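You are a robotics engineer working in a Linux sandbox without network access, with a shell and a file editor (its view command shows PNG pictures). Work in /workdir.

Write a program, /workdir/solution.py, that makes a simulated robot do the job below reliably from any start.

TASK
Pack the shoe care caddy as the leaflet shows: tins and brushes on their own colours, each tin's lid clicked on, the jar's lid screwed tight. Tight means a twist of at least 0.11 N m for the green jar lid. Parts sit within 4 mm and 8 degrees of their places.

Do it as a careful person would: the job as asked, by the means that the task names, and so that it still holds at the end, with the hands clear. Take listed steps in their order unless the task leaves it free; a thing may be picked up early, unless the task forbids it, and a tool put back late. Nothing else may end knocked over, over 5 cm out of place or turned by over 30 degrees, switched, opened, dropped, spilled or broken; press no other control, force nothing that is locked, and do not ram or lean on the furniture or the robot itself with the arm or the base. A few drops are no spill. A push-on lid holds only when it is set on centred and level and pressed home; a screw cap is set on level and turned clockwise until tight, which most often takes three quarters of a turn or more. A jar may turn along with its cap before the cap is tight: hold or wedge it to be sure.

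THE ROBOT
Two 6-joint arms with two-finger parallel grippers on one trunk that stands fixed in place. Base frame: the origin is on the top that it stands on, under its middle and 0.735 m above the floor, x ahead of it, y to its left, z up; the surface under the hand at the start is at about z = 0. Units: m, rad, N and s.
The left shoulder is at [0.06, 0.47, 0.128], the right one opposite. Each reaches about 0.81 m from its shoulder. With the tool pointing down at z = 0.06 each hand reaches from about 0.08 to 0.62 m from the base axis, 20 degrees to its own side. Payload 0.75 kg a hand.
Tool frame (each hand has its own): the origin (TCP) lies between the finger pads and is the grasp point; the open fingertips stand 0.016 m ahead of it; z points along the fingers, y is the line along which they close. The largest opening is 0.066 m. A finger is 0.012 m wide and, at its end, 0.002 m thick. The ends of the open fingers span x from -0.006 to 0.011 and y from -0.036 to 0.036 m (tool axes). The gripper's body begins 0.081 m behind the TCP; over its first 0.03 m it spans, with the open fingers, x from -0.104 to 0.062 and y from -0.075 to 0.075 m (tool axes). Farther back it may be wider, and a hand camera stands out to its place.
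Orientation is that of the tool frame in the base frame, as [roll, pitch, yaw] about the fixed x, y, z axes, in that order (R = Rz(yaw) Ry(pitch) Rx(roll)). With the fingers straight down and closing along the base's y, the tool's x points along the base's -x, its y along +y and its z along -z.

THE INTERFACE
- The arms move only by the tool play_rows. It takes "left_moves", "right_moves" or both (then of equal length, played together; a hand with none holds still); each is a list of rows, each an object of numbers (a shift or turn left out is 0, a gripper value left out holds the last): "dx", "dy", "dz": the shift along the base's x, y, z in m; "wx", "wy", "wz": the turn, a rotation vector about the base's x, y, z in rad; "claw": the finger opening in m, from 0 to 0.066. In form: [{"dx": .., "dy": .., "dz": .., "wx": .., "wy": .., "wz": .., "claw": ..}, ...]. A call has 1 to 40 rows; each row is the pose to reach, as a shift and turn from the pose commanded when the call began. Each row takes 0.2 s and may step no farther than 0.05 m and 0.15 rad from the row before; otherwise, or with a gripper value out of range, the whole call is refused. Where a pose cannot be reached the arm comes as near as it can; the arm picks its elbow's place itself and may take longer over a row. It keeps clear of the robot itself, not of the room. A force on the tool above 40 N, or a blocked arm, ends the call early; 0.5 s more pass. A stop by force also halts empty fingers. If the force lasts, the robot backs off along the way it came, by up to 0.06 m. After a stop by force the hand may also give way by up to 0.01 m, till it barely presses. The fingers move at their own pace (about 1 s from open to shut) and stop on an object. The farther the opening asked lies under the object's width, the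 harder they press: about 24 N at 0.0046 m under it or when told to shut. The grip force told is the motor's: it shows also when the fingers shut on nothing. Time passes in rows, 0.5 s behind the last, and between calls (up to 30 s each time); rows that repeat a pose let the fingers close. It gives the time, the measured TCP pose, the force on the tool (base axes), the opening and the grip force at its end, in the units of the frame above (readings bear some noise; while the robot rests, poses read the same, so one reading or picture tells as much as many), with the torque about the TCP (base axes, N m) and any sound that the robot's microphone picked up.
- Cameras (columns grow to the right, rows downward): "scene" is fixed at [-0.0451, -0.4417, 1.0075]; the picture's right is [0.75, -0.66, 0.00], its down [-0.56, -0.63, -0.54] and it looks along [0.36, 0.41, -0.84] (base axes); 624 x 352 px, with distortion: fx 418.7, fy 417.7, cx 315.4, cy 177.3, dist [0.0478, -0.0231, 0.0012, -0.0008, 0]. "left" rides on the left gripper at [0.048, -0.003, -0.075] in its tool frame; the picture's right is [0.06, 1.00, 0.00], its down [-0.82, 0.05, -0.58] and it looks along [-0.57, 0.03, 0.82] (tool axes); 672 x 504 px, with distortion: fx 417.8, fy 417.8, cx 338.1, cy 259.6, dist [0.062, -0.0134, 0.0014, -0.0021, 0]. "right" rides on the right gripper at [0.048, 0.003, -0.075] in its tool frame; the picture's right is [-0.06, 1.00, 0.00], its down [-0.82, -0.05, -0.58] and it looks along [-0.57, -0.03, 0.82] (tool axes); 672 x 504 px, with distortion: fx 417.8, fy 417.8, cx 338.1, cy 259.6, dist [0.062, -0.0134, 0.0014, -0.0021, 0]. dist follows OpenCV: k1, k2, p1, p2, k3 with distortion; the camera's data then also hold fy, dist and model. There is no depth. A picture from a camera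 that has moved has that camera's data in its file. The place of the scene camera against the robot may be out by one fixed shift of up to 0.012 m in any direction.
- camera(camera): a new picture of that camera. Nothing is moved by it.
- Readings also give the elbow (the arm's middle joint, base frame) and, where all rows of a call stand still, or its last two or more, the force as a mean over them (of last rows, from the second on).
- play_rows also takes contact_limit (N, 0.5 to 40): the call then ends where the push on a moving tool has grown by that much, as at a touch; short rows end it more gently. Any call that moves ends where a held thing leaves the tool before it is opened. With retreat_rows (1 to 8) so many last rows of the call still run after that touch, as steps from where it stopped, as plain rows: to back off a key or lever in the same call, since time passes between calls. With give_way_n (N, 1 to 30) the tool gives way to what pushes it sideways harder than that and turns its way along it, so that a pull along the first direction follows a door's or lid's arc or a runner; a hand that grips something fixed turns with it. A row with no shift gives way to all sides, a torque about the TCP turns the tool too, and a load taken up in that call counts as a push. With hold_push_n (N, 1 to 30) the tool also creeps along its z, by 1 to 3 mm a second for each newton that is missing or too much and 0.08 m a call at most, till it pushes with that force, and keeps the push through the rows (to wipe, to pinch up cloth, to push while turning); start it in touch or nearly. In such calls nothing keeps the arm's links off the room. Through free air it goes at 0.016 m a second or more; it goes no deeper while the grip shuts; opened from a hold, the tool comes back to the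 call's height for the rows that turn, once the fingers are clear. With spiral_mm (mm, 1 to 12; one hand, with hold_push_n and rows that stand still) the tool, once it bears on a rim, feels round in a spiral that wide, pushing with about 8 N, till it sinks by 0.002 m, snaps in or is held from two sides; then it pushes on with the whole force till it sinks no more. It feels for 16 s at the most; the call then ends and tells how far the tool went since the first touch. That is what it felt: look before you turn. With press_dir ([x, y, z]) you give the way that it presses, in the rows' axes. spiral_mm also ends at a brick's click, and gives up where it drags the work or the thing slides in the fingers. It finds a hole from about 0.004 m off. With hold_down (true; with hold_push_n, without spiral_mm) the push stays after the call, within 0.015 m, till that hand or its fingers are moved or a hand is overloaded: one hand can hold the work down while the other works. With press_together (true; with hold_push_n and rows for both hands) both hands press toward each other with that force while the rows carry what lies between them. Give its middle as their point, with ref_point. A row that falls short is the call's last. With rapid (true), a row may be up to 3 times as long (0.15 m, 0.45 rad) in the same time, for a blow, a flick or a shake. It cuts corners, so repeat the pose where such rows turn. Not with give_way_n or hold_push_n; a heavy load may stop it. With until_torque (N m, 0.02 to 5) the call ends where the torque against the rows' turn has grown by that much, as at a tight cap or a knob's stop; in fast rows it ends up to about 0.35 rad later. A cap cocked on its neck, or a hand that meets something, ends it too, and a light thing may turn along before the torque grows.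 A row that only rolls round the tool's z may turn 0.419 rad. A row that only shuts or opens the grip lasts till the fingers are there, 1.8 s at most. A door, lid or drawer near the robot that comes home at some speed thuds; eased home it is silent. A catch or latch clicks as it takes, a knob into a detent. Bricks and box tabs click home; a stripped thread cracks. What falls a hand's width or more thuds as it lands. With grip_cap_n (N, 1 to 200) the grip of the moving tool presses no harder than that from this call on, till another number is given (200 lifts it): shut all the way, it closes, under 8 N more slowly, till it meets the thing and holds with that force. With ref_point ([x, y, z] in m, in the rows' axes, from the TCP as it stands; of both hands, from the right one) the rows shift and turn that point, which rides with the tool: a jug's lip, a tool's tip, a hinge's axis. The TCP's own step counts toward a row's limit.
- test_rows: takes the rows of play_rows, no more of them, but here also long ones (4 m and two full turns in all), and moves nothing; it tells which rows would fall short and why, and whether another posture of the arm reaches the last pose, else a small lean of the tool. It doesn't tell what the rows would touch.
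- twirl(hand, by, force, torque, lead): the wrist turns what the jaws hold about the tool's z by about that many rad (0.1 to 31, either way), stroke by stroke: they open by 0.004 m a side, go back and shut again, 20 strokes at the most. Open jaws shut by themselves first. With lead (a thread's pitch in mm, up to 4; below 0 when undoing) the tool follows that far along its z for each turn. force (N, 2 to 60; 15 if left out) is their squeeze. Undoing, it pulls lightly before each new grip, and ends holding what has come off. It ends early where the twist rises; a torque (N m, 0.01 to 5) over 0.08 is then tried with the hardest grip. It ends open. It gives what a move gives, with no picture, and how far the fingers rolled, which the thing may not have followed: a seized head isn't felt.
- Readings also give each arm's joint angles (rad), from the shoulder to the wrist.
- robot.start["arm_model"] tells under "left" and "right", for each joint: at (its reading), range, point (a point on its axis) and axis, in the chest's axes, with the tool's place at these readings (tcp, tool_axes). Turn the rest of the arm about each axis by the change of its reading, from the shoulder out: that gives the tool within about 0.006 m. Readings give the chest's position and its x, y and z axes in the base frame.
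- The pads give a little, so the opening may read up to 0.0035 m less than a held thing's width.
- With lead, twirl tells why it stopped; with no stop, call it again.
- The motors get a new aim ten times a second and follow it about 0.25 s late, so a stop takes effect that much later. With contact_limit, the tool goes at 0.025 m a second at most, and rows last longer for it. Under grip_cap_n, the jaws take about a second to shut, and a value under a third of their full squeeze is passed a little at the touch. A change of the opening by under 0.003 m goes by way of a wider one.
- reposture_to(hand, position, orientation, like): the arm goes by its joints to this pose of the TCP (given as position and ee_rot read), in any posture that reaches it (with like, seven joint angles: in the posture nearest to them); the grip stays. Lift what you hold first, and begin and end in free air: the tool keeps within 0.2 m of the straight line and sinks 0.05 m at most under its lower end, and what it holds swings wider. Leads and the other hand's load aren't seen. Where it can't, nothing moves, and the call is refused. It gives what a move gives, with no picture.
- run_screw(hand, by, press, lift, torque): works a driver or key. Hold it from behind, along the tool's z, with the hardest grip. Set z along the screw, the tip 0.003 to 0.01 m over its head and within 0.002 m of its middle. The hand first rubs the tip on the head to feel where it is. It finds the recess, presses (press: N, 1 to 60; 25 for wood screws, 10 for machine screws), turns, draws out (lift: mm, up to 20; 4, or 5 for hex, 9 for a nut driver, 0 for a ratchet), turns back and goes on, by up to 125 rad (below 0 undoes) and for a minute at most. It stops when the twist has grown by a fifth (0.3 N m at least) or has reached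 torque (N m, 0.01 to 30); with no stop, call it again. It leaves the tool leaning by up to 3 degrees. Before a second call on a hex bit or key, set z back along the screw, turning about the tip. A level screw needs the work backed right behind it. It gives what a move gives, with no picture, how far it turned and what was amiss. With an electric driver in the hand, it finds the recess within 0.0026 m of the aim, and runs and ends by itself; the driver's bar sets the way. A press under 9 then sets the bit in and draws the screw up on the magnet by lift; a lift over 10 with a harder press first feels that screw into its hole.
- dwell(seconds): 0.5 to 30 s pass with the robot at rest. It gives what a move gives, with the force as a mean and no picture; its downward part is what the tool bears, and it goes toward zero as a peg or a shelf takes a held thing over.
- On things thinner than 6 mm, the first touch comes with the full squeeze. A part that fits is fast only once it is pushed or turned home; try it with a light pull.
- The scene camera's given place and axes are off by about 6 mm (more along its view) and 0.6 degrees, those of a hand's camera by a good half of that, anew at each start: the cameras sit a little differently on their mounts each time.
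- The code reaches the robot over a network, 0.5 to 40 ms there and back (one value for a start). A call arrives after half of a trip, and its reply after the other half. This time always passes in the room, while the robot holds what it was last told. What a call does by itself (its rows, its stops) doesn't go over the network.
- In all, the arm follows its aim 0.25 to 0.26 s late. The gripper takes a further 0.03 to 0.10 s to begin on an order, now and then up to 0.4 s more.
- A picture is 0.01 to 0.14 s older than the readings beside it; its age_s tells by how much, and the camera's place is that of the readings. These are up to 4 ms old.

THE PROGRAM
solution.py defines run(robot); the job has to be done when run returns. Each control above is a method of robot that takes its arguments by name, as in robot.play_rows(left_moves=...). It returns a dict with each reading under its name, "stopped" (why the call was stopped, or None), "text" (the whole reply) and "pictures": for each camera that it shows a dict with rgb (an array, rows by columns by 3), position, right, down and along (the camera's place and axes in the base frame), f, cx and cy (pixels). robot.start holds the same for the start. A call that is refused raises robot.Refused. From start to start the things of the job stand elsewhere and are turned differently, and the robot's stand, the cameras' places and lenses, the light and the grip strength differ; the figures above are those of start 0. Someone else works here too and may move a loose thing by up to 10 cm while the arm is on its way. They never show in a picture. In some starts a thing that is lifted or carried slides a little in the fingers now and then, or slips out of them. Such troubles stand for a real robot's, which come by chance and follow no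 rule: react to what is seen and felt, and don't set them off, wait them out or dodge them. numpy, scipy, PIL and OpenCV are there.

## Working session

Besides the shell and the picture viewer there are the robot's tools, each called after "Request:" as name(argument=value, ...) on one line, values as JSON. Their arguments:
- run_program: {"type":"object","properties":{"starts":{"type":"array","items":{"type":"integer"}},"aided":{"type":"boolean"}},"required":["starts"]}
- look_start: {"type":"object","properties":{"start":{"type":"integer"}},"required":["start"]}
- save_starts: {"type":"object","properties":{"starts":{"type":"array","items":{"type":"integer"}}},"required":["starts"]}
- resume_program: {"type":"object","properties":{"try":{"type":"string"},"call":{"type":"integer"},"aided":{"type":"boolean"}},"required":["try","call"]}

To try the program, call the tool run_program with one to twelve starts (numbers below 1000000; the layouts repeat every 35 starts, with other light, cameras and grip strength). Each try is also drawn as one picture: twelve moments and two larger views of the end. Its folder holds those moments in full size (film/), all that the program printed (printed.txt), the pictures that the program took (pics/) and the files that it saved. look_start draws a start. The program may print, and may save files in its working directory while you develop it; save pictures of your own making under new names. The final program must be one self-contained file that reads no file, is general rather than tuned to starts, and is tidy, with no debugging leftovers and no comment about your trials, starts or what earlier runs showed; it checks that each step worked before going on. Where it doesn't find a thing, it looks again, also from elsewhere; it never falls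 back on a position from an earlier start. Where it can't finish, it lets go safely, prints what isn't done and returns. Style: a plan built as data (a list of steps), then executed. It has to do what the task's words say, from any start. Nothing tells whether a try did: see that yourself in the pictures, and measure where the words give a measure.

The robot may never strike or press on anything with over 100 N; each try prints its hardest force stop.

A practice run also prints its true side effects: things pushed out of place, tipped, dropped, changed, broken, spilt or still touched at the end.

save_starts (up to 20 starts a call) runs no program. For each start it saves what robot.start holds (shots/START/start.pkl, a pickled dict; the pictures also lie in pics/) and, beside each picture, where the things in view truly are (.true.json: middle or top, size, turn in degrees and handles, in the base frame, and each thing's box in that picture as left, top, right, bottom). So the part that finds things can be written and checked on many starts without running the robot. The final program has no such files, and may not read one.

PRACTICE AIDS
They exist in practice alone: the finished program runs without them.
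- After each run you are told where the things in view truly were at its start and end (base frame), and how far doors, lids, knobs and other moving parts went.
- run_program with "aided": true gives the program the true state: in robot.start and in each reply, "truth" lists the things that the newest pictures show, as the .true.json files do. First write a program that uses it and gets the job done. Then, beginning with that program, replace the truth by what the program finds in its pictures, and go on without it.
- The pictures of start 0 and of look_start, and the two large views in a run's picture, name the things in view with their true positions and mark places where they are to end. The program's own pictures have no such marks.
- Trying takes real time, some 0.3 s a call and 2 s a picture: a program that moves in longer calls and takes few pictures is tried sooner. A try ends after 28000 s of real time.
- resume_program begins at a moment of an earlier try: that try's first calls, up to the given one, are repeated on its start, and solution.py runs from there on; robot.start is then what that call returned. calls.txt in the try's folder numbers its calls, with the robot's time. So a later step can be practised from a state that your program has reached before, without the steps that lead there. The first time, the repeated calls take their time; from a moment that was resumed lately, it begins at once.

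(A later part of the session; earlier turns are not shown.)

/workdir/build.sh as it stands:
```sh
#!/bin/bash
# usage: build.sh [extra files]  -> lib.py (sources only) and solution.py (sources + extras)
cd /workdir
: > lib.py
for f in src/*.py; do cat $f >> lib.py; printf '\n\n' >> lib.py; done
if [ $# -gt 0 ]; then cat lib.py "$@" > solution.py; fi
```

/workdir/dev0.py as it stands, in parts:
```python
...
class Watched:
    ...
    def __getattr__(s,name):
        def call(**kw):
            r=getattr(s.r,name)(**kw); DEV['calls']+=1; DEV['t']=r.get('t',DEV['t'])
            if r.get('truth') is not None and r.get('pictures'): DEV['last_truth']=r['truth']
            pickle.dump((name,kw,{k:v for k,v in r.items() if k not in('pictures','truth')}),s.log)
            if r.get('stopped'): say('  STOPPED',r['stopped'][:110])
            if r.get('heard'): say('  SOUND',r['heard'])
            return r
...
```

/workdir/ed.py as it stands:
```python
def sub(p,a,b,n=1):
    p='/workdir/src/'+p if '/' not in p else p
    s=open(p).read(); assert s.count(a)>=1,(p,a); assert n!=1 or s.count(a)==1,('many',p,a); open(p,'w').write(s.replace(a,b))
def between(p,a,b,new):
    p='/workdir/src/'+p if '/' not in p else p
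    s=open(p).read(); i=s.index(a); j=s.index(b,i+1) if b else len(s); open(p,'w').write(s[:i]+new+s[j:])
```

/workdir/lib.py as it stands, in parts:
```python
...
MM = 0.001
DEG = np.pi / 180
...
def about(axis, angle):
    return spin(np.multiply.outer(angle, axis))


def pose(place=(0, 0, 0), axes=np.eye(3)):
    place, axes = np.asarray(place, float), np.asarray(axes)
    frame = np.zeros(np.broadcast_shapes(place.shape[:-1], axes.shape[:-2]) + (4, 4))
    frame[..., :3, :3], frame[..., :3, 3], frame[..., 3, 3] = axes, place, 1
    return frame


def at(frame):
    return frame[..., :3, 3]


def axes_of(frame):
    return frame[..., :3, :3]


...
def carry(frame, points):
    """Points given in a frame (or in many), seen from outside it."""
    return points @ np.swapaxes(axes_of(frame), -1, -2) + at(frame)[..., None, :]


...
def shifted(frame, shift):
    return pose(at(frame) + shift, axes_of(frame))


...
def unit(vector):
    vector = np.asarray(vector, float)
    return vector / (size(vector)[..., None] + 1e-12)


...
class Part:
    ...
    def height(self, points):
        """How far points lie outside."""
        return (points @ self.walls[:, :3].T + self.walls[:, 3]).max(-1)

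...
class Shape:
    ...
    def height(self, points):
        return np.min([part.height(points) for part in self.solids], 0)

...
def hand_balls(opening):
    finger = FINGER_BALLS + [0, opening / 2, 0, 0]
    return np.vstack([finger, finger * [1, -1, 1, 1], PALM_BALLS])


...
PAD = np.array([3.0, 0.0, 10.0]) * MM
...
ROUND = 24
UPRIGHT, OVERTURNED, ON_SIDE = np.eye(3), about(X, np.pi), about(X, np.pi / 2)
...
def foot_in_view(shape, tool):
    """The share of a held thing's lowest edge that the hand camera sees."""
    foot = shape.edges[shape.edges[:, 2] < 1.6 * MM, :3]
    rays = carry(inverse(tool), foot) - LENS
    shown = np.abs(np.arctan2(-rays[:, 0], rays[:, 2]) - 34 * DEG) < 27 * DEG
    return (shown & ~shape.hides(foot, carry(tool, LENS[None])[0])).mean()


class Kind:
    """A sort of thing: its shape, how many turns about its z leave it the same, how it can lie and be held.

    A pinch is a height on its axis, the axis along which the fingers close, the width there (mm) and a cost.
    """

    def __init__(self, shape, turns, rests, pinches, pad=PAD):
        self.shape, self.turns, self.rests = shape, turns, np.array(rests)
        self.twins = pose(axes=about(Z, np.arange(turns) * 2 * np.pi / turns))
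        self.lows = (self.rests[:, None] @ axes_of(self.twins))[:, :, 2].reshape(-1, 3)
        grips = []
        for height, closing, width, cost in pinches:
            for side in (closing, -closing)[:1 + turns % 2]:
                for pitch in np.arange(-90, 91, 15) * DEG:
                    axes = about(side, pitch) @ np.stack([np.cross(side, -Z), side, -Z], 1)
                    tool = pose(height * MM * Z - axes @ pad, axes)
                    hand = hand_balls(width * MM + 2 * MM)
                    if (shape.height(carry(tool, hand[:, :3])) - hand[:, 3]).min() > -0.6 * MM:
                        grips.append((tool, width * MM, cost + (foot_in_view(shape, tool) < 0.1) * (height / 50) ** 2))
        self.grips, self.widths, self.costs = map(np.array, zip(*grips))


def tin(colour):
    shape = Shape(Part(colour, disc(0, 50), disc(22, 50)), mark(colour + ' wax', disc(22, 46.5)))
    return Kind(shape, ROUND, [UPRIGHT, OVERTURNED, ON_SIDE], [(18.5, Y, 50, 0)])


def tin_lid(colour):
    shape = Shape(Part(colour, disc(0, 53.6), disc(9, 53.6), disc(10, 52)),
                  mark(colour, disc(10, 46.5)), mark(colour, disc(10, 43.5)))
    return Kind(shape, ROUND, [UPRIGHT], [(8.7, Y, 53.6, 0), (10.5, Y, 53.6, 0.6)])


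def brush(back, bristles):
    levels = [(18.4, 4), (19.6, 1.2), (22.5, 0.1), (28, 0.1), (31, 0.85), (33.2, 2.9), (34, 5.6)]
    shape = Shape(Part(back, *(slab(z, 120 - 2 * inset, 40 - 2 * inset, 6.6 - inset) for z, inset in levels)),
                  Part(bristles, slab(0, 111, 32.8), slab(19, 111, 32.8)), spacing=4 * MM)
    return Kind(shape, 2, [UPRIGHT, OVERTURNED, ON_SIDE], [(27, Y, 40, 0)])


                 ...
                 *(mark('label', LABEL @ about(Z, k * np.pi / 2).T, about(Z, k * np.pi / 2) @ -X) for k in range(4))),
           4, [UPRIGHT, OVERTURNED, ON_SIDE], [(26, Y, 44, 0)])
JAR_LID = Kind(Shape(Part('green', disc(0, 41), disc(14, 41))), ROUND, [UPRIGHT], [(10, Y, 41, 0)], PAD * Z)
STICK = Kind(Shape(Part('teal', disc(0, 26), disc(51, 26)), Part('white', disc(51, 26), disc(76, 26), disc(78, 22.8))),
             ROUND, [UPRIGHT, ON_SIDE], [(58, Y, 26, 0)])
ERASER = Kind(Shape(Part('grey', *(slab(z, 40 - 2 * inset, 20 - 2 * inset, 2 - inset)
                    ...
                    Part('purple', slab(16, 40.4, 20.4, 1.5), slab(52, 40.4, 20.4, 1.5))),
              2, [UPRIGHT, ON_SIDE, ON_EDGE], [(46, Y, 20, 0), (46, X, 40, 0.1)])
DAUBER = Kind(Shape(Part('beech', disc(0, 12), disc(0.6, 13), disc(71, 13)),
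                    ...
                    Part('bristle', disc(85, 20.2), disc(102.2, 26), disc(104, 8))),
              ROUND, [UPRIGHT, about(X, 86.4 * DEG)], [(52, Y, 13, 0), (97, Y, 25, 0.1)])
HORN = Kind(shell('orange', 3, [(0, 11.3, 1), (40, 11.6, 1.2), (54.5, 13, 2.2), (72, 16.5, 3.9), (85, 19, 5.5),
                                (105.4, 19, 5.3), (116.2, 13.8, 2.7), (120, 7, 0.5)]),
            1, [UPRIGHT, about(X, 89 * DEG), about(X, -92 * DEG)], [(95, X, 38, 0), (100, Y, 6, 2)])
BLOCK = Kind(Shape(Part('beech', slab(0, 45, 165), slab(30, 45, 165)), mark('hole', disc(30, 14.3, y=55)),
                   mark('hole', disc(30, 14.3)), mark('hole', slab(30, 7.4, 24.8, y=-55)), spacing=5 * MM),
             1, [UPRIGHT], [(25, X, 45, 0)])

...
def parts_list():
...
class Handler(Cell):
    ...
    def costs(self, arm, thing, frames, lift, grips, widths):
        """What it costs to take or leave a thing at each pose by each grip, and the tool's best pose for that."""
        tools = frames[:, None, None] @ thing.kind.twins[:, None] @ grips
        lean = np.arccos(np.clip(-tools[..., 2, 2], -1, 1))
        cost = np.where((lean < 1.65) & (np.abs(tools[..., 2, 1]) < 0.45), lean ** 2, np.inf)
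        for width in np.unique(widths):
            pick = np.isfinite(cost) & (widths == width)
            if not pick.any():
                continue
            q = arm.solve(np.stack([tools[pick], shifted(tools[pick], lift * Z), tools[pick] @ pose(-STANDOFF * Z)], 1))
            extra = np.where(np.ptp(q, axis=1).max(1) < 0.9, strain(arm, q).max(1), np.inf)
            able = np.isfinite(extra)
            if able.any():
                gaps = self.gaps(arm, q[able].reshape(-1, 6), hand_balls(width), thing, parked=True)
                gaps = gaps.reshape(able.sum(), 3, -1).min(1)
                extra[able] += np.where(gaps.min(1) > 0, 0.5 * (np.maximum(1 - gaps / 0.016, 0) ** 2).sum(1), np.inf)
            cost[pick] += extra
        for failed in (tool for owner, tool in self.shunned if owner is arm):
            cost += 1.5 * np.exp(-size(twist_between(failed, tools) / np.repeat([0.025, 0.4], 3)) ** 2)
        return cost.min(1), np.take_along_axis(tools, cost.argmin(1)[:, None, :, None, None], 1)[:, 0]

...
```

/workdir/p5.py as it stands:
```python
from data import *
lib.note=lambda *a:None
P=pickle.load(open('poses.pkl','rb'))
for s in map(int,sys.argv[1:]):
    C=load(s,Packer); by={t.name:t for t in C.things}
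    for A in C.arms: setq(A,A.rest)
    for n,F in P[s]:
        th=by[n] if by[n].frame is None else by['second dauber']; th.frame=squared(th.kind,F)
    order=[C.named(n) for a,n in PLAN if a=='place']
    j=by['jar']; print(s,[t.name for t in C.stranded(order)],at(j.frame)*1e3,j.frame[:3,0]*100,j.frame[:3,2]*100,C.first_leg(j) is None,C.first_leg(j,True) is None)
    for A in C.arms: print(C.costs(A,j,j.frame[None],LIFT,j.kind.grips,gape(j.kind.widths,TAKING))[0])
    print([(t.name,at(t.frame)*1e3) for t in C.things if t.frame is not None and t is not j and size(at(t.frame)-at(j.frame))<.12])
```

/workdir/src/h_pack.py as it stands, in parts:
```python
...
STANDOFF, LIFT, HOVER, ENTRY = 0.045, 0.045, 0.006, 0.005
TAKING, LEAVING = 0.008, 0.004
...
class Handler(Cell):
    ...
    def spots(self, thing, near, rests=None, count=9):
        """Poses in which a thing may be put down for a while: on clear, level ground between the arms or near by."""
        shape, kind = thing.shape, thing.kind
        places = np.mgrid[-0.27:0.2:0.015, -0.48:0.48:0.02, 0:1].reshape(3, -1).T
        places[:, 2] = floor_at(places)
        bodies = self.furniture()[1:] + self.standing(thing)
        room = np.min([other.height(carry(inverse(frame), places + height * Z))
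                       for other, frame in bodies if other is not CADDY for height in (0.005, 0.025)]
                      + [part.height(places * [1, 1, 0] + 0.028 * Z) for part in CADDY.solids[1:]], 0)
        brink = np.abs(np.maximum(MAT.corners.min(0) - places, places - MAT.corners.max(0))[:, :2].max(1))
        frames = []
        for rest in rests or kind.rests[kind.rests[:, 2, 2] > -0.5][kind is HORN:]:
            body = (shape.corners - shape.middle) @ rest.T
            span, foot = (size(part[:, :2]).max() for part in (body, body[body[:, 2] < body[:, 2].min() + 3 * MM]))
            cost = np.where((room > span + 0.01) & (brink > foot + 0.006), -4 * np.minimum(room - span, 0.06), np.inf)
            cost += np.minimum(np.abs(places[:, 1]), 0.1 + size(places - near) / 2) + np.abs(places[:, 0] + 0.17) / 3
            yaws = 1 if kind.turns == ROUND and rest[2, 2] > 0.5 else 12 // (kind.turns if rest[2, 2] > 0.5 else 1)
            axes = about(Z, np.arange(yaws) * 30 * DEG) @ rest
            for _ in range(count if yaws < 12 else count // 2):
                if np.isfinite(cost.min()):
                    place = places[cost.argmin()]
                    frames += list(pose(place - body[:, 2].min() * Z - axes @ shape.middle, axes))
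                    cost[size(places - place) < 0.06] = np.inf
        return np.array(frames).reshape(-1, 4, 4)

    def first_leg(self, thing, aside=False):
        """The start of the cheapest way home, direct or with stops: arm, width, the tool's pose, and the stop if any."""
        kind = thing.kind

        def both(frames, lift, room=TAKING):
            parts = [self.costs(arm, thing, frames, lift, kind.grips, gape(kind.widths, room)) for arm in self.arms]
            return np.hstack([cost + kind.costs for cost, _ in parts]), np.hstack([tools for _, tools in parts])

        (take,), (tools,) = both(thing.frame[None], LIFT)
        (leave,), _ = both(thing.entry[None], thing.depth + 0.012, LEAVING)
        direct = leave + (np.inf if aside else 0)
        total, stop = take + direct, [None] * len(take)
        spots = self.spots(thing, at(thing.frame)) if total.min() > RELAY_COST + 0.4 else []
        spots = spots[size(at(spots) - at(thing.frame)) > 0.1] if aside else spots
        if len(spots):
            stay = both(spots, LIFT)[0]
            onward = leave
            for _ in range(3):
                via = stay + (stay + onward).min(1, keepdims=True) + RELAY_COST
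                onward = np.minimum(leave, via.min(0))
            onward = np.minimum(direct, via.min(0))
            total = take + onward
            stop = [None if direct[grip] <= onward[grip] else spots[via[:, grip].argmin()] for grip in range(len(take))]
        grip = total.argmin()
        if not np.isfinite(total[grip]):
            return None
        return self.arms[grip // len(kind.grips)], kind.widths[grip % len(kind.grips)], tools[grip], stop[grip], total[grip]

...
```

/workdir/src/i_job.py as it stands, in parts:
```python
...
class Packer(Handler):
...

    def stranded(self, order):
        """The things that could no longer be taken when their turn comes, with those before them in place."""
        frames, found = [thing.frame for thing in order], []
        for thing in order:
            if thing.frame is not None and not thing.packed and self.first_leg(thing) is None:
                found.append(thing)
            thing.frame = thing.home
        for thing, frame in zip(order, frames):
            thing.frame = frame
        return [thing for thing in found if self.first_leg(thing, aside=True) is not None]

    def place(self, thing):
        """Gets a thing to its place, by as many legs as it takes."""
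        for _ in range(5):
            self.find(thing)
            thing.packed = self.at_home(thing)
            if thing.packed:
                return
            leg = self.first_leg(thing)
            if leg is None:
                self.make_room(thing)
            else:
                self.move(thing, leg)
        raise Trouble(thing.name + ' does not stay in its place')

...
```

```bash
cd /workdir && cat > e1.py <<'E'
from ed import *
between('d_models.py','class Kind:','def tin(colour)','''class Kind:
    """A sort of thing: its shape, how many turns about its z leave it the same, how it can lie and be held.

    A pinch is a point in it (y and z), the axis along which the fingers close, the width there (mm) and a cost.
    Let go at the tilt of `topple`, it tips onto its foot.
    """

    def __init__(self, shape, turns, rests, pinches, topple=None, pad=PAD):
        self.shape, self.turns, self.rests, self.topple = shape, turns, np.array(rests), topple
        self.twins = pose(axes=about(Z, np.arange(turns) * 2 * np.pi / turns))
        self.lows = (self.rests[:, None] @ axes_of(self.twins))[:, :, 2].reshape(-1, 3)
        grips = []
        for y, z, closing, width, cost in pinches:
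            ahead = -Y if closing[2] else -Z
            for side in (closing, -closing)[:1 + (turns % 2 or closing is Z)]:
                for pitch in np.arange(-180, 180, 15) * DEG:
                    axes = about(side, pitch) @ np.stack([np.cross(side, ahead), side, ahead], 1)
                    tool = pose(np.array([0, y, z]) * MM - axes @ pad, axes)
                    hand = hand_balls(width * MM + 2 * MM)
                    outward = axes[:, 2] @ unit(np.array([0, y, z]) * MM - shape.middle)
                    if outward < 0.1 and (shape.height(carry(tool, hand[:, :3])) - hand[:, 3]).min() > -0.6 * MM:
                        grips.append((tool, width * MM, cost + (foot_in_view(shape, tool) < 0.1) * (z / 50) ** 2))
        self.grips, self.widths, self.costs = map(np.array, zip(*grips))


''')
sub('d_models.py',"[(18.5, Y, 50, 0)])","[(0, 18.5, Y, 50, 0), (0, 4, Y, 50, 1)])")
sub('d_models.py',"[UPRIGHT], [(8.7, Y, 53.6, 0), (10.5, Y, 53.6, 0.6)])","[UPRIGHT, OVERTURNED],\n                [(0, 8.7, Y, 53.6, 0), (0, 10.5, Y, 53.6, 0.6), (0, 0.5, Y, 53.6, 1)], about(Y, 66 * DEG))")
sub('d_models.py',"[(27, Y, 40, 0)])","\n                [(0, 27, Y, 40, 0), (0, 10, Y, 33, 1), (12, 17, Z, 34, 1)], about(X, 28 * DEG))")
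sub('d_models.py',"[UPRIGHT, OVERTURNED, ON_SIDE], \n","[UPRIGHT, OVERTURNED, ON_SIDE],\n")
sub('d_models.py',"[(26, Y, 44, 0)])","\n           [(0, 26, Y, 44, 0), (0, 12, Y, 44, 1)] + [(0, 47, about(Z, k * np.pi / 8) @ Y, 34, 0.6) for k in range(4)])")
sub('d_models.py',"[UPRIGHT, OVERTURNED, ON_SIDE], \n","[UPRIGHT, OVERTURNED, ON_SIDE],\n")
sub('d_models.py',"ROUND, [UPRIGHT], [(10, Y, 41, 0)], PAD * Z)","ROUND, [UPRIGHT, OVERTURNED],\n               [(0, 10, Y, 41, 0), (0, 3, Y, 41, 1)], about(Y, 60 * DEG), PAD * Z)")
sub('d_models.py',"[(58, Y, 26, 0)]","[(0, 58, Y, 26, 0)]")
sub('d_models.py',"[(46, Y, 20, 0), (46, X, 40, 0.1)]","[(0, 46, Y, 20, 0), (0, 46, X, 40, 0.1)]")
sub('d_models.py',"[(52, Y, 13, 0), (97, Y, 25, 0.1)]","[(0, 52.5, Y, 13, 0), (0, 97, Y, 25, 0.1)]")
sub('d_models.py',"[(95, X, 38, 0), (100, Y, 6, 2)]","\n            [(0, 95, X, 38, 0), (7.5, 95, X, 38, 0.5), (-4, 95, X, 38, 0.5), (0, 100, Y, 6, 2)]")
sub('d_models.py',"-92 * DEG)], \n","-92 * DEG)],\n")
sub('d_models.py',"[(25, X, 45, 0)]","[(0, 25, X, 45, 0)]")
sub('h_pack.py',"cost = np.where((lean < 1.65) & (np.abs(tools[..., 2, 1]) < 0.45), lean ** 2, np.inf)","roll = np.abs(tools[..., 2, 1])\n        cost = np.where((lean < 1.65) & (roll < (0.45 if thing.kind.turns == ROUND else 0.9)), lean ** 2, np.inf)")
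E
python3 e1.py; ./build.sh dev0.py; python3 - <<'E'
import time; t=time.time()
from lib import *
print(time.time()-t)
np.set_printoptions(linewidth=200,suppress=True,precision=1)
for t in parts_list():
    k=t.kind; print(t.name,len(k.grips),{float(w*1e3):int((k.widths==w).sum()) for w in np.unique(k.widths)})
E
./par.sh p1.py
```

```text
1.2918057441711426
block 16 {45.0: 16}
first dauber 24 {13.000000000000002: 11, 25.0: 13}
second dauber 24 {13.000000000000002: 11, 25.0: 13}
horn 102 {6.0: 26, 38.0: 76}
eraser 26 {20.0: 13, 40.0: 13}
stick 13 {26.000000000000004: 13}
black brush 52 {33.0: 13, 34.0: 26, 40.0: 13}
beige brush 52 {33.0: 13, 34.0: 26, 40.0: 13}
jar 72 {34.0: 46, 44.0: 26}
jar lid 26 {41.0: 26}
red tin 26 {50.0: 26}
red lid 39 {53.6: 39}
blue tin 26 {50.0: 26}
blue lid 39 {53.6: 39}
yellow tin 26 {50.0: 26}
yellow lid 39 {53.6: 39}
0 7s  | second r1.5(45>45) | horn r2.4(48>45) | eraser r4.1(45>45) | black brush r2.3(0>0) l0.9(0>8) | beige brush NONE
1 11s  | first l3.4(4>4) l1.8(41>45) | second r0.9(0>0) l0.0(0>0) | horn r2.3(47>45) | eraser r5.8(4>0) l4.1(45>45) | black brush r2.3(0>0) l0.9(0>8)
2 8s  | second r1.5(15>15) l0.0(0>0) | horn r2.2(47>45) | eraser r2.0(15>15) | stick r1.9(45>45) | black brush r2.4(8>0) l0.9(0>8) | yellow lid l1.3(13>15)
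3 8s  | first r0.9(0>0) l0.0(0>0) | second r0.9(0>0) l0.0(0>0) | horn r2.5(47>45) | eraser r2.1(15>15) | black brush r2.4(7>0) l0.9(0>8)
5 6s  | first r0.9(0>0) l0.0(0>0) | second r2.1(48>45) | eraser r2.0(15>15) | black brush r1.3(15>17)
6 11s  | first r0.9(0>0) l0.0(0>0) | second r1.1(0>0) l0.0(0>0) | eraser r1.9(0>0) | stick r3.4(15>0) r1.7(45>45) | yellow lid l1.6(21>30) | jar lid l1.3(30>30)
8 9s  | first r0.9(0>0) l0.0(0>0) | second r0.9(0>0) l0.0(0>0) | horn r2.2(47>45) | eraser r2.1(15>15) | black brush r2.3(0>0) l0.9(0>8) | beige brush r2.7(24>30) r0.7(0>3)
9 8s  | first r2.3(26>60) | second r0.9(0>0) l0.0(0>0) | horn r2.4(48>45) | eraser r6.8(0>0) r4.1(45>45) | black brush r2.3(0>0) l0.9(0>8)
12 11s  | first r0.9(0>0) l0.0(0>0) | second r0.9(0>0) l0.0(0>0) | horn r2.2(47>45) | eraser r4.5(45>45) | black brush r2.4(6>0) l0.9(0>8) | jar r3.8(15>15)
21 9s  | first r2.3(26>60) | second r0.9(0>0) l0.0(0>0) | horn r2.1(47>45) | eraser r2.1(15>15) | black brush r2.3(0>0) l0.9(0>8) | jar l3.6(15>15)
27 11s  | first r3.6(4>4) l1.9(41>45) | second r1.5(45>45) | horn r2.2(47>45) | eraser r2.0(15>15) | stick r2.8(30>60) | black brush r2.3(0>0) l0.9(0>8)
29 11s  | first l3.8(3>4) l1.8(41>45) | second r0.9(0>0) l0.0(0>0) | horn r1.4(33>30) | eraser r2.0(0>0) | stick r3.8(15>0) r1.7(45>45) | black brush r1.7(15>17)
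```

```bash
cd /workdir && cat > e1.py <<'E'
from ed import *
sub('d_models.py',"[UPRIGHT, OVERTURNED],\n                [(0, 8.7, Y, 53.6, 0), (0, 10.5, Y, 53.6, 0.6), (0, 0.5, Y, 53.6, 1)], about(Y, 66 * DEG))","[UPRIGHT], [(0, 8.7, Y, 53.6, 0), (0, 10.5, Y, 53.6, 0.6)])")
sub('d_models.py',"ROUND, [UPRIGHT, OVERTURNED],\n               [(0, 10, Y, 41, 0), (0, 3, Y, 41, 1)], about(Y, 60 * DEG), PAD * Z)","ROUND, [UPRIGHT], [(0, 10, Y, 41, 0)], pad=PAD * Z)")
sub('h_pack.py',"yaws = 1 if kind.turns == ROUND and rest[2, 2] > 0.5 else 12 // (kind.turns if rest[2, 2] > 0.5 else 1)","yaws = max(12 // kind.turns, 1) if rest[2, 2] > 0.999 else 12")
sub('h_pack.py',"        grip = total.argmin()\n",'''        if np.isinf(total.min()) and kind.topple is not None and thing.frame[2, 2] < 0.5:
            spots = shifted(self.spots(thing, at(thing.frame), [kind.topple]), 8 * MM * Z)
            if len(spots):
                stay = both(spots, LIFT, LEAVING)[0]
                total, stop = take + stay.min(0), spots[stay.argmin(0)]
        grip = total.argmin()
''')
between('i_job.py',"    def stranded(self","    def place(self",'''    def stranded(self, order):
        """The things that are best set aside now, as those before them will stand in the way."""
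        def cost(thing, aside):
            leg = self.first_leg(thing, aside) if thing.frame is not None else None
            return np.inf if leg is None else leg[-1]

        frames, later = [thing.frame for thing in order], []
        for thing in order:
            later.append(cost(thing, False))
            thing.frame = thing.home
        for thing, frame in zip(order, frames):
            thing.frame = frame
        return [thing for thing, worst in zip(order, later) if worst > 3 and cost(thing, True) + 1 < worst]

''')
E
python3 e1.py; ./build.sh dev0.py; sed -i 's/    j=by\[.jar.\]; print.*/    print(s,[t.name for t in C.stranded(order)]); continue/' p5.py; ./par.sh p5.py; OMP_NUM_THREADS=1 python3 p1.py 0
```

```text
0 []
1 []
2 []
3 []
5 []
6 []
8 []
9 []
12 []
21 ['jar']
27 []
29 []
0 7s  | second r1.5(45>45) | horn r2.4(48>45) | eraser r4.1(45>45) | black brush r2.3(0>0) l0.9(0>8) | beige brush r4.0(10>62) r0.9(28>3)
```

```bash
cd /workdir && sed -i "s/^            r=getattr(s.r,name)(\*\*kw); DEV/            if DEV['calls']>DEV.get('most',1300): raise SystemError('too many calls')\n            r=getattr(s.r,name)(**kw); DEV/" dev0.py && ./build.sh dev0.py && cat > st.sh <<'E'
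#!/bin/bash
# st.sh run [starts]: troubles and ends
r=$1; shift
for d in $( [ $# -gt 0 ] && for s in $@; do echo runs/${r}_start$s; done || ls -d runs/${r}_start*); do
echo "== ${d##*start}: $(grep -E "TROUBLE|RECOVER|STOPPED|END|Error|SOUND" $d/notes.txt | grep -v "torque grew\|SOUND snap$" | sed 's/  */ /g; s/^ //; s/^\([0-9]*\) [0-9]* /\1 /; s/TROUBLE //' | cut -c1-90 | uniq -c | sed 's/^ *1 //; s/^ *\([0-9]*\) \([0-9]* [a-zA-Z]\)/\1x \2/' | tr '\n' ';' | cut -c1-900) $(cat $d/printed.txt | tr '\n' ';' | cut -c1-300)"
done
E
chmod +x st.sh
```

```text
(no output)
```

Request:
run_program(starts=[35,36,37,40,42,47,51,56,61,64], aided=true)

```text
start 35: the program ran to its end; ended at 1841 s after 721 calls; force stops 0; side effects: none; picture: runs/021_start35/film.png
truly, at the start (base frame, m): red wax tin middle [0.45, 0.497, 0.016], turned -112.0 degrees; blue wax tin middle [0.387, 0.264, 0.019], turned -90.0 degrees; yellow wax tin middle [0.384, 0.364, 0.019], turned -170.0 degrees; shoe cream jar middle [0.264, 0.267, 0.033], turned -79.0 degrees; black travel brush middle [0.292, -0.218, 0.025], turned -88.0 degrees; beige travel brush middle [0.555, -0.248, 0.02], turned -94.0 degrees; dauber brush middle [0.513, 0.138, 0.06], turned 64.0 degrees; dauber brush middle [0.515, -0.026, 0.06], turned 129.0 degrees; pocket horn middle [0.449, -0.299, 0.072], turned -90.0 degrees; suede eraser middle [0.469, -0.442, 0.01], turned 21.0 degrees; proofing stick middle [0.22, -0.207, 0.047], turned 61.0 degrees; red wax lid middle [0.498, 0.268, 0.013], turned -104.0 degrees; blue wax lid middle [0.318, 0.463, 0.013], turned 148.0 degrees; yellow wax lid middle [0.202, 0.345, 0.012], turned -27.0 degrees; green jar lid middle [0.509, 0.357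, 0.015], turned -105.0 degrees; drying block middle [0.452, -0.243, 0.023], turned -90.0 degrees
truly, at the end (base frame, m): red wax tin middle [0.299, 0.157, 0.033], turned -56.0 degrees; blue wax tin middle [0.3, 0.08, 0.033], turned 175.0 degrees; yellow wax tin middle [0.299, 0.007, 0.033], turned -5.0 degrees; shoe cream jar middle [0.299, -0.074, 0.047], turned 88.0 degrees; black travel brush middle [0.371, 0.118, 0.039], turned -90.0 degrees; beige travel brush middle [0.369, -0.036, 0.039], turned 90.0 degrees; dauber brush middle [0.434, 0.169, 0.074], turned 58.0 degrees; dauber brush middle [0.433, 0.111, 0.074], turned 53.0 degrees; pocket horn middle [0.432, 0.049, 0.082], turned -91.0 degrees; suede eraser middle [0.433, -0.02, 0.051], turned 90.0 degrees; proofing stick middle [0.434, -0.085, 0.061], turned -63.0 degrees; red wax lid middle [0.299, 0.158, 0.042], turned 165.0 degrees; blue wax lid middle [0.3, 0.08, 0.041], turned -116.0 degrees; yellow wax lid middle [0.299, 0.007, 0.042], turned -114.0 degrees; green jar lid middle [0.299, -0.074, 0.067], turned -128.0 degrees; drying block middle [0.451, -0.243, 0.023], turned -90.0 degrees

start 36: the program ran to its end; ended at 953 s after 350 calls; force stops 1, the hardest at 41 N; side effects: suede eraser is still touched; picture: runs/021_start36/film.png
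truly, at the start (base frame, m): red wax tin middle [0.218, 0.479, 0.019], turned 78.0 degrees; blue wax tin middle [0.443, 0.419, 0.019], turned 9.0 degrees; yellow wax tin middle [0.211, 0.273, 0.019], turned -16.0 degrees; shoe cream jar middle [0.55, 0.326, 0.028], turned 180.0 degrees; black travel brush middle [0.292, -0.218, 0.025], turned -88.0 degrees; beige travel brush middle [0.196, -0.327, 0.023], turned 67.0 degrees; dauber brush middle [0.152, -0.071, 0.01], turned 96.0 degrees; dauber brush middle [0.304, -0.33, 0.06], turned 152.0 degrees; pocket horn middle [0.449, -0.299, 0.072], turned -90.0 degrees; suede eraser middle [0.175, -0.148, 0.014], turned -133.0 degrees; proofing stick middle [0.5, -0.071, 0.047], turned -100.0 degrees; red wax lid middle [0.376, 0.25, 0.013], turned 0.0 degrees; blue wax lid middle [0.425, 0.548, 0.005], turned 140.0 degrees; yellow wax lid middle [0.272, 0.373, 0.013], turned -149.0 degrees; green jar lid middle [0.538, 0.432, 0.012], turned -39.0 degrees; drying block middle [0.452, -0.243, 0.023], turned -90.0 degrees
truly, at the end (base frame, m): red wax tin middle [0.218, 0.479, 0.019], turned 78.0 degrees; blue wax tin middle [0.443, 0.419, 0.019], turned 9.0 degrees; yellow wax tin middle [0.211, 0.273, 0.019], turned -16.0 degrees; shoe cream jar middle [0.55, 0.326, 0.028], turned 180.0 degrees; black travel brush middle [0.292, -0.218, 0.025], turned -88.0 degrees; beige travel brush middle [0.196, -0.327, 0.023], turned 67.0 degrees; dauber brush middle [0.432, 0.169, 0.074], turned 82.0 degrees; dauber brush middle [0.432, 0.11, 0.074], turned 155.0 degrees; pocket horn middle [0.43, 0.048, 0.082], turned -90.0 degrees; suede eraser middle [0.368, -0.382, 0.323], turned 109.0 degrees; proofing stick middle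 [0.5, -0.071, 0.047], turned -100.0 degrees; red wax lid middle [0.376, 0.25, 0.013], turned 0.0 degrees; blue wax lid middle [0.425, 0.548, 0.005], turned 140.0 degrees; yellow wax lid middle [0.272, 0.373, 0.013], turned -149.0 degrees; green jar lid middle [0.538, 0.432, 0.012], turned -39.0 degrees; drying block middle [0.452, -0.243, 0.023], turned -90.0 degrees
Stopped: a hand cannot be freed
Not done: place eraser
Not done: place stick
Not done: place black brush
Not done: place beige brush
Not done: place red tin
Not done: place blue tin
Not done: place yellow tin
Not done: place red lid
Not done: click red lid
Not done: place blue lid
Not done: click blue lid
Not done: place yellow lid
Not done: click yellow lid
Not done: place jar
Not done: place jar lid
Not done: screw jar lid

start 37: the program ran to its end; ended at 1121 s after 442 calls; force stops 0; side effects: none; picture: runs/021_start37/film.png
truly, at the start (base frame, m): red wax tin middle [0.383, 0.374, 0.019], turned 98.0 degrees; blue wax tin middle [0.498, 0.442, 0.019], turned 156.0 degrees; yellow wax tin middle [0.195, 0.508, 0.011], turned 39.0 degrees; shoe cream jar middle [0.489, 0.242, 0.033], turned 173.0 degrees; black travel brush middle [0.199, -0.358, 0.024], turned 42.0 degrees; beige travel brush middle [0.318, -0.329, 0.025], turned -96.0 degrees; dauber brush middle [0.511, 0.149, 0.06], turned -81.0 degrees; dauber brush middle [0.501, -0.032, 0.06], turned -107.0 degrees; pocket horn middle [0.449, -0.299, 0.072], turned -90.0 degrees; suede eraser middle [0.408, -0.387, 0.037], turned -144.0 degrees; proofing stick middle [0.159, -0.191, 0.013], turned -90.0 degrees; red wax lid middle [0.203, 0.112, 0.012], turned 108.0 degrees; blue wax lid middle [0.416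, 0.464, 0.013], turned 112.0 degrees; yellow wax lid middle [0.202, 0.419, 0.012], turned 124.0 degrees; green jar lid middle [0.55, 0.317, 0.007], turned 171.0 degrees; drying block middle [0.452, -0.243, 0.023], turned -90.0 degrees
truly, at the end (base frame, m): red wax tin middle [0.298, 0.157, 0.033], turned 158.0 degrees; blue wax tin middle [0.299, 0.083, 0.033], turned 73.0 degrees; yellow wax tin middle [0.299, 0.008, 0.033], turned 173.0 degrees; shoe cream jar middle [0.299, -0.073, 0.047], turned -2.0 degrees; black travel brush middle [0.369, 0.121, 0.039], turned 90.0 degrees; beige travel brush middle [0.368, -0.036, 0.039], turned -90.0 degrees; dauber brush middle [0.433, 0.169, 0.074], turned -80.0 degrees; pocket horn middle [0.431, 0.049, 0.082], turned -89.0 degrees; suede eraser middle [0.432, -0.019, 0.051], turned 90.0 degrees; proofing stick middle [0.432, -0.085, 0.061], turned 152.0 degrees; red wax lid middle [0.298, 0.157, 0.042], turned -102.0 degrees; blue wax lid middle [0.299, 0.083, 0.042], turned -171.0 degrees; yellow wax lid middle [0.299, 0.008, 0.042], turned -11.0 degrees; green jar lid middle [0.299, -0.073, 0.067], turned -89.0 degrees; drying block middle [0.453, -0.243, 0.023], turned -90.0 degrees; shoe care caddy middle [0.358, 0.042, 0.031], turned -90.0 degrees
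Not done: place second dauber

start 40: the program ran to its end; ended at 1554 s after 623 calls; force stops 1, the hardest at 40 N; side effects: none; picture: runs/021_start40/film.png
truly, at the start (base frame, m): red wax tin middle [0.558, 0.442, 0.011], turned 24.0 degrees; blue wax tin middle [0.202, -0.004, 0.018], turned -56.0 degrees; yellow wax tin middle [0.605, 0.288, 0.011], turned -65.0 degrees; shoe cream jar middle [0.362, 0.341, 0.033], turned 43.0 degrees; black travel brush middle [0.233, -0.245, 0.025], turned 12.0 degrees; beige travel brush middle [0.358, -0.33, 0.025], turned -69.0 degrees; dauber brush middle [0.156, -0.324, 0.014], turned 82.0 degrees; suede eraser middle [0.238, -0.47, 0.029], turned 163.0 degrees; proofing stick middle [0.514, -0.361, 0.047], turned 120.0 degrees; red wax lid middle [0.214, 0.382, 0.013], turned 33.0 degrees; blue wax lid middle [0.206, 0.265, 0.013], turned 38.0 degrees; yellow wax lid middle [0.327, 0.481, 0.005], turned -99.0 degrees; green jar lid middle [0.446, 0.332, 0.015], turned -109.0 degrees; shoe care caddy middle [0.358, -0.008, 0.031], turned -90.0 degrees; blue work board middle [0.367, -0.008, 0.004], turned -90.0 degrees; drying block middle [0.452, -0.293, 0.023], turned -90.0 degrees
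truly, at the end (base frame, m): red wax tin middle [0.299, 0.107, 0.033], turned 114.0 degrees; blue wax tin middle [0.298, 0.032, 0.033], turned -75.0 degrees; yellow wax tin middle [0.298, -0.042, 0.033], turned -54.0 degrees; shoe cream jar middle [0.298, -0.123, 0.047], turned 179.0 degrees; black travel brush middle [0.368, 0.068, 0.039], turned -90.0 degrees; beige travel brush middle [0.368, -0.087, 0.039], turned -90.0 degrees; dauber brush middle [0.433, 0.061, 0.074], turned -3.0 degrees; dauber brush middle [0.432, 0.119, 0.074], turned 18.0 degrees; pocket horn middle [0.431, -0.001, 0.082], turned -90.0 degrees; suede eraser middle [0.434, -0.068, 0.051], turned 90.0 degrees; proofing stick middle [0.433, -0.135, 0.061], turned 148.0 degrees; red wax lid middle [0.298, 0.107, 0.042], turned -4.0 degrees; blue wax lid middle [0.298, 0.032, 0.042], turned 13.0 degrees; yellow wax lid middle [0.299, -0.042, 0.042], turned -17.0 degrees; green jar lid middle [0.298, -0.123, 0.067], turned -156.0 degrees; drying block middle [0.453, -0.293, 0.023], turned -90.0 degrees

start 42: the program ran to its end; ended at 3079 s after 1147 calls; force stops 0; side effects: none; picture: runs/021_start42/film.png
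truly, at the start (base frame, m): red wax tin middle [0.332, 0.415, 0.019], turned 28.0 degrees; blue wax tin middle [0.2, 0.372, 0.017], turned -7.0 degrees; yellow wax tin middle [0.457, 0.294, 0.019], turned 150.0 degrees; shoe cream jar middle [0.191, 0.169, 0.03], turned 165.0 degrees; black travel brush middle [0.232, -0.21, 0.025], turned -81.0 degrees; beige travel brush middle [0.436, -0.404, 0.024], turned 113.0 degrees; dauber brush middle [0.322, -0.311, 0.06], turned 146.0 degrees; dauber brush middle [0.525, -0.253, 0.06], turned 83.0 degrees; pocket horn middle [0.449, -0.299, 0.072], turned -90.0 degrees; suede eraser middle [0.168, -0.052, 0.01], turned 97.0 degrees; proofing stick middle [0.514, -0.132, 0.047], turned 72.0 degrees; red wax lid middle [0.48, 0.443, 0.013], turned 109.0 degrees; blue wax lid middle [0.227, 0.447, 0.013], turned -172.0 degrees; yellow wax lid middle [0.369, 0.26, 0.013], turned -23.0 degrees; green jar lid middle [0.597, 0.319, 0.007], turned 18.0 degrees; drying block middle [0.452, -0.243, 0.023], turned -90.0 degrees
truly, at the end (base frame, m): red wax tin middle [0.298, 0.158, 0.033], turned 28.0 degrees; blue wax tin middle [0.299, 0.083, 0.033], turned 151.0 degrees; yellow wax tin middle [0.299, 0.008, 0.033], turned -57.0 degrees; shoe cream jar middle [0.191, 0.169, 0.03], turned 165.0 degrees; black travel brush middle [0.369, 0.121, 0.039], turned -90.0 degrees; beige travel brush middle [0.368, -0.036, 0.039], turned 90.0 degrees; dauber brush middle [0.433, 0.17, 0.074], turned 155.0 degrees; dauber brush middle [0.433, 0.111, 0.074], turned -140.0 degrees; pocket horn middle [0.431, 0.049, 0.082], turned -90.0 degrees; suede eraser middle [0.432, -0.017, 0.051], turned -90.0 degrees; proofing stick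 middle [0.433, -0.084, 0.061], turned 81.0 degrees; red wax lid middle [0.299, 0.157, 0.042], turned 44.0 degrees; blue wax lid middle [0.299, 0.083, 0.042], turned 62.0 degrees; yellow wax lid middle [0.299, 0.008, 0.041], turned 80.0 degrees; green jar lid middle [0.597, 0.319, 0.007], turned 18.0 degrees; drying block middle [0.451, -0.243, 0.023], turned -90.0 degrees
Not done: place jar
Not done: place jar lid
Not done: screw jar lid

start 47: the program ran to its end; ended at 2111 s after 803 calls; force stops 1, the hardest at 40 N; side effects: dauber1 on the floor; picture: runs/021_start47/film.png
truly, at the start (base frame, m): red wax tin middle [0.366, 0.569, 0.011], turned -5.0 degrees; blue wax tin middle [0.457, 0.261, 0.019], turned -19.0 degrees; yellow wax tin middle [0.204, 0.159, 0.018], turned -174.0 degrees; shoe cream jar middle [0.501, -0.021, 0.033], turned -124.0 degrees; black travel brush middle [0.29, -0.416, 0.023], turned -75.0 degrees; beige travel brush middle [0.385, -0.221, 0.025], turned -88.0 degrees; dauber brush middle [0.309, -0.199, 0.06], turned 121.0 degrees; dauber brush middle [0.473, -0.385, 0.06], turned -173.0 degrees; pocket horn middle [0.449, -0.299, 0.072], turned -90.0 degrees; suede eraser middle [0.158, -0.31, 0.01], turned 66.0 degrees; proofing stick middle [0.418, -0.389, 0.047], turned 70.0 degrees; red wax lid middle [0.432, 0.428, 0.013], turned -97.0 degrees; blue wax lid middle [0.197, 0.328, 0.011], turned -130.0 degrees; yellow wax lid middle [0.328, 0.427, 0.013], turned 90.0 degrees; green jar lid middle [0.516, 0.426, 0.015], turned 127.0 degrees; shoe care caddy middle [0.358, 0.042, 0.031], turned -90.0 degrees
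truly, at the end (base frame, m): red wax tin middle [0.299, 0.158, 0.033], turned -142.0 degrees; blue wax tin middle [0.299, 0.082, 0.033], turned -179.0 degrees; yellow wax tin middle [0.298, 0.008, 0.033], turned -56.0 degrees; shoe cream jar middle [0.298, -0.073, 0.047], turned 88.0 degrees; black travel brush middle [0.368, 0.121, 0.039], turned 90.0 degrees; beige travel brush middle [0.368, -0.036, 0.039], turned -90.0 degrees; dauber brush middle [0.433, 0.17, 0.074], turned 113.0 degrees; dauber brush middle [0.727, -0.835, -0.725], turned 0.0 degrees; pocket horn middle [0.431, 0.049, 0.082], turned -90.0 degrees; suede eraser middle [0.432, -0.019, 0.051], turned -90.0 degrees; proofing stick middle [0.433, -0.084, 0.061], turned -109.0 degrees; red wax lid middle [0.298, 0.158, 0.042], turned -158.0 degrees; blue wax lid middle [0.299, 0.082, 0.041], turned -9.0 degrees; yellow wax lid middle [0.298, 0.008, 0.041], turned -58.0 degrees; green jar lid middle [0.298, -0.073, 0.067], turned 36.0 degrees; drying block middle [0.451, -0.243, 0.023], turned -91.0 degrees
Not done: place second dauber

start 51: the program ran to its end; ended at 1698 s after 652 calls; force stops 1, the hardest at 40 N; side effects: none; picture: runs/021_start51/film.png
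truly, at the start (base frame, m): red wax tin middle [0.487, 0.439, 0.019], turned 153.0 degrees; blue wax tin middle [0.211, 0.085, 0.019], turned 91.0 degrees; yellow wax tin middle [0.213, 0.223, 0.019], turned -57.0 degrees; shoe cream jar middle [0.306, 0.347, 0.033], turned -151.0 degrees; black travel brush middle [0.356, -0.197, 0.025], turned -80.0 degrees; beige travel brush middle [0.191, -0.239, 0.023], turned 121.0 degrees; dauber brush middle [0.543, -0.224, 0.052], turned -169.0 degrees; dauber brush middle [0.299, -0.421, 0.052], turned 11.0 degrees; pocket horn middle [0.449, -0.299, 0.072], turned -90.0 degrees; suede eraser middle [0.159, -0.085, 0.02], turned -176.0 degrees; proofing stick middle [0.58, -0.283, 0.013], turned 93.0 degrees; red wax lid middle [0.283, 0.561, 0.005], turned -103.0 degrees; blue wax lid middle [0.388, 0.365, 0.013], turned -12.0 degrees; yellow wax lid middle [0.568, 0.321, 0.005], turned -94.0 degrees; green jar lid middle [0.308, 0.417, 0.015], turned 76.0 degrees; drying block middle [0.452, -0.243, 0.023], turned -90.0 degrees
truly, at the end (base frame, m): red wax tin middle [0.299, 0.158, 0.033], turned -69.0 degrees; blue wax tin middle [0.299, 0.083, 0.033], turned 88.0 degrees; yellow wax tin middle [0.298, 0.008, 0.033], turned -72.0 degrees; shoe cream jar middle [0.298, -0.072, 0.047], turned -1.0 degrees; black travel brush middle [0.369, 0.121, 0.039], turned 90.0 degrees; beige travel brush middle [0.368, -0.035, 0.039], turned -90.0 degrees; dauber brush middle [0.537, -0.161, 0.012], turned -178.0 degrees; dauber brush middle [0.433, 0.169, 0.074], turned -87.0 degrees; pocket horn middle [0.43, 0.049, 0.082], turned -89.0 degrees; suede eraser middle [0.432, -0.018, 0.051], turned 90.0 degrees; proofing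 stick middle [0.432, -0.084, 0.061], turned -138.0 degrees; red wax lid middle [0.299, 0.158, 0.041], turned 56.0 degrees; blue wax lid middle [0.299, 0.083, 0.042], turned -4.0 degrees; yellow wax lid middle [0.298, 0.008, 0.041], turned -9.0 degrees; green jar lid middle [0.298, -0.072, 0.067], turned 23.0 degrees; drying block middle [0.452, -0.243, 0.023], turned -90.0 degrees
Not done: place second dauber

start 56: the program ran to its end; ended at 1950 s after 832 calls; force stops 0; side effects: none; picture: runs/021_start56/film.png
truly, at the start (base frame, m): red wax tin middle [0.614, 0.335, 0.011], turned 65.0 degrees; blue wax tin middle [0.475, 0.368, 0.019], turned -171.0 degrees; yellow wax tin middle [0.362, 0.495, 0.016], turned 20.0 degrees; shoe cream jar middle [0.507, 0.118, 0.033], turned -171.0 degrees; black travel brush middle [0.262, -0.286, 0.025], turned 80.0 degrees; beige travel brush middle [0.364, -0.306, 0.025], turned 126.0 degrees; dauber brush middle [0.256, -0.45, 0.01], turned 7.0 degrees; dauber brush middle [0.502, -0.127, 0.06], turned 143.0 degrees; pocket horn middle [0.449, -0.299, 0.072], turned -90.0 degrees; suede eraser middle [0.337, -0.427, 0.029], turned -116.0 degrees; proofing stick middle [0.477, -0.428, 0.039], turned -159.0 degrees; red wax lid middle [0.237, 0.305, 0.013], turned -6.0 degrees; blue wax lid middle [0.279, 0.489, 0.011], turned -115.0 degrees; yellow wax lid middle [0.198, 0.115, 0.011], turned -143.0 degrees; shoe care caddy middle [0.358, 0.042, 0.031], turned -90.0 degrees; blue work board middle [0.367, 0.042, 0.004], turned -90.0 degrees
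truly, at the end (base frame, m): red wax tin middle [0.3, 0.156, 0.033], turned 99.0 degrees; blue wax tin middle [0.3, 0.081, 0.033], turned -107.0 degrees; yellow wax tin middle [0.3, 0.006, 0.033], turned -103.0 degrees; shoe cream jar middle [0.301, -0.074, 0.047], turned 178.0 degrees; black travel brush middle [0.371, 0.12, 0.039], turned 90.0 degrees; beige travel brush middle [0.37, -0.036, 0.039], turned -90.0 degrees; dauber brush middle [0.435, 0.169, 0.074], turned 144.0 degrees; dauber brush middle [0.435, 0.111, 0.074], turned -87.0 degrees; pocket horn middle [0.433, 0.048, 0.082], turned -90.0 degrees; suede eraser middle [0.434, -0.02, 0.051], turned 89.0 degrees; proofing stick middle [0.434, -0.085, 0.061], turned 93.0 degrees; red wax lid middle [0.3, 0.156, 0.042], turned 66.0 degrees; blue wax lid middle [0.299, 0.081, 0.042], turned 110.0 degrees; yellow wax lid middle [0.3, 0.006, 0.041], turned 9.0 degrees; green jar lid middle [0.301, -0.074, 0.067], turned 151.0 degrees; drying block middle [0.45, -0.243, 0.023], turned -91.0 degrees

start 61: the program ran to its end; ended at 1664 s after 684 calls; force stops 0; side effects: none; picture: runs/021_start61/film.png
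truly, at the start (base frame, m): red wax tin middle [0.342, 0.468, 0.019], turned -139.0 degrees; blue wax tin middle [0.193, 0.131, 0.016], turned 33.0 degrees; yellow wax tin middle [0.416, 0.341, 0.019], turned -109.0 degrees; shoe cream jar middle [0.539, 0.417, 0.03], turned -87.0 degrees; black travel brush middle [0.204, -0.192, 0.025], turned 130.0 degrees; beige travel brush middle [0.358, -0.331, 0.025], turned 83.0 degrees; dauber brush middle [0.539, -0.268, 0.052], turned -25.0 degrees; dauber brush middle [0.459, -0.396, 0.06], turned -16.0 degrees; pocket horn middle [0.449, -0.299, 0.072], turned -90.0 degrees; proofing stick middle [0.579, -0.33, 0.013], turned -90.0 degrees; red wax lid middle [0.256, 0.332, 0.013], turned 44.0 degrees; blue wax lid middle [0.237, 0.453, 0.013], turned -140.0 degrees; yellow wax lid middle [0.341, 0.244, 0.013], turned -89.0 degrees; green jar lid middle [0.459, 0.422, 0.015], turned 88.0 degrees; shoe care caddy middle [0.358, 0.042, 0.031], turned -90.0 degrees; blue work board middle [0.367, 0.042, 0.004], turned -90.0 degrees
truly, at the end (base frame, m): red wax tin middle [0.299, 0.158, 0.033], turned 90.0 degrees; blue wax tin middle [0.299, 0.084, 0.033], turned 78.0 degrees; yellow wax tin middle [0.299, 0.008, 0.033], turned -173.0 degrees; shoe cream jar middle [0.299, -0.073, 0.047], turned 178.0 degrees; black travel brush middle [0.369, 0.122, 0.039], turned 90.0 degrees; beige travel brush middle [0.369, -0.036, 0.039], turned 90.0 degrees; dauber brush middle [0.434, 0.113, 0.074], turned -107.0 degrees; dauber brush middle [0.434, 0.17, 0.074], turned 122.0 degrees; pocket horn middle [0.432, 0.05, 0.082], turned -90.0 degrees; suede eraser middle [0.433, -0.018, 0.051], turned 90.0 degrees; proofing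 stick middle [0.433, -0.083, 0.061], turned -131.0 degrees; red wax lid middle [0.299, 0.158, 0.042], turned 134.0 degrees; blue wax lid middle [0.299, 0.084, 0.042], turned 61.0 degrees; yellow wax lid middle [0.299, 0.009, 0.042], turned 118.0 degrees; green jar lid middle [0.299, -0.073, 0.067], turned 24.0 degrees; drying block middle [0.452, -0.243, 0.023], turned -90.0 degrees

start 64: the program ran to its end; ended at 1821 s after 732 calls; force stops 2, the hardest at 44 N; side effects: none; picture: runs/021_start64/film.png
truly, at the start (base frame, m): red wax tin middle [0.384, 0.472, 0.019], turned 103.0 degrees; blue wax tin middle [0.237, 0.36, 0.019], turned -178.0 degrees; yellow wax tin middle [0.255, 0.258, 0.019], turned -132.0 degrees; shoe cream jar middle [0.338, 0.276, 0.033], turned 65.0 degrees; black travel brush middle [0.189, -0.269, 0.025], turned -86.0 degrees; beige travel brush middle [0.298, -0.26, 0.025], turned -158.0 degrees; dauber brush middle [0.105, 0.011, 0.01], turned 64.0 degrees; dauber brush middle [0.261, -0.437, 0.052], turned -53.0 degrees; pocket horn middle [0.399, -0.299, 0.072], turned -90.0 degrees; suede eraser middle [0.207, -0.365, 0.037], turned 46.0 degrees; proofing stick middle [0.117, -0.328, 0.013], turned 74.0 degrees; red wax lid middle [0.148, 0.101, 0.011], turned 90.0 degrees; blue wax lid middle [0.243, 0.494, 0.01], turned -168.0 degrees; yellow wax lid middle [0.16, 0.196, 0.013], turned -63.0 degrees; green jar lid middle [0.599, 0.34, 0.007], turned 160.0 degrees; drying block middle [0.402, -0.243, 0.023], turned -90.0 degrees
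truly, at the end (base frame, m): red wax tin middle [0.249, 0.156, 0.033], turned -119.0 degrees; blue wax tin middle [0.249, 0.082, 0.033], turned -104.0 degrees; yellow wax tin middle [0.25, 0.006, 0.033], turned 120.0 degrees; shoe cream jar middle [0.249, -0.074, 0.047], turned -2.0 degrees; black travel brush middle [0.319, 0.12, 0.039], turned -90.0 degrees; beige travel brush middle [0.319, -0.036, 0.039], turned -90.0 degrees; dauber brush middle [0.383, 0.169, 0.074], turned -111.0 degrees; dauber brush middle [0.383, 0.112, 0.074], turned -68.0 degrees; pocket horn middle [0.382, 0.05, 0.082], turned -88.0 degrees; suede eraser middle [0.383, -0.019, 0.051], turned 90.0 degrees; proofing stick middle [0.114, -0.335, 0.013], turned 74.0 degrees; red wax lid middle [0.249, 0.155, 0.042], turned -135.0 degrees; blue wax lid middle [0.249, 0.082, 0.041], turned -30.0 degrees; yellow wax lid middle [0.25, 0.006, 0.041], turned -13.0 degrees; green jar lid middle [0.249, -0.074, 0.067], turned -32.0 degrees; drying block middle [0.401, -0.243, 0.023], turned -90.0 degrees
Not done: place stick
```

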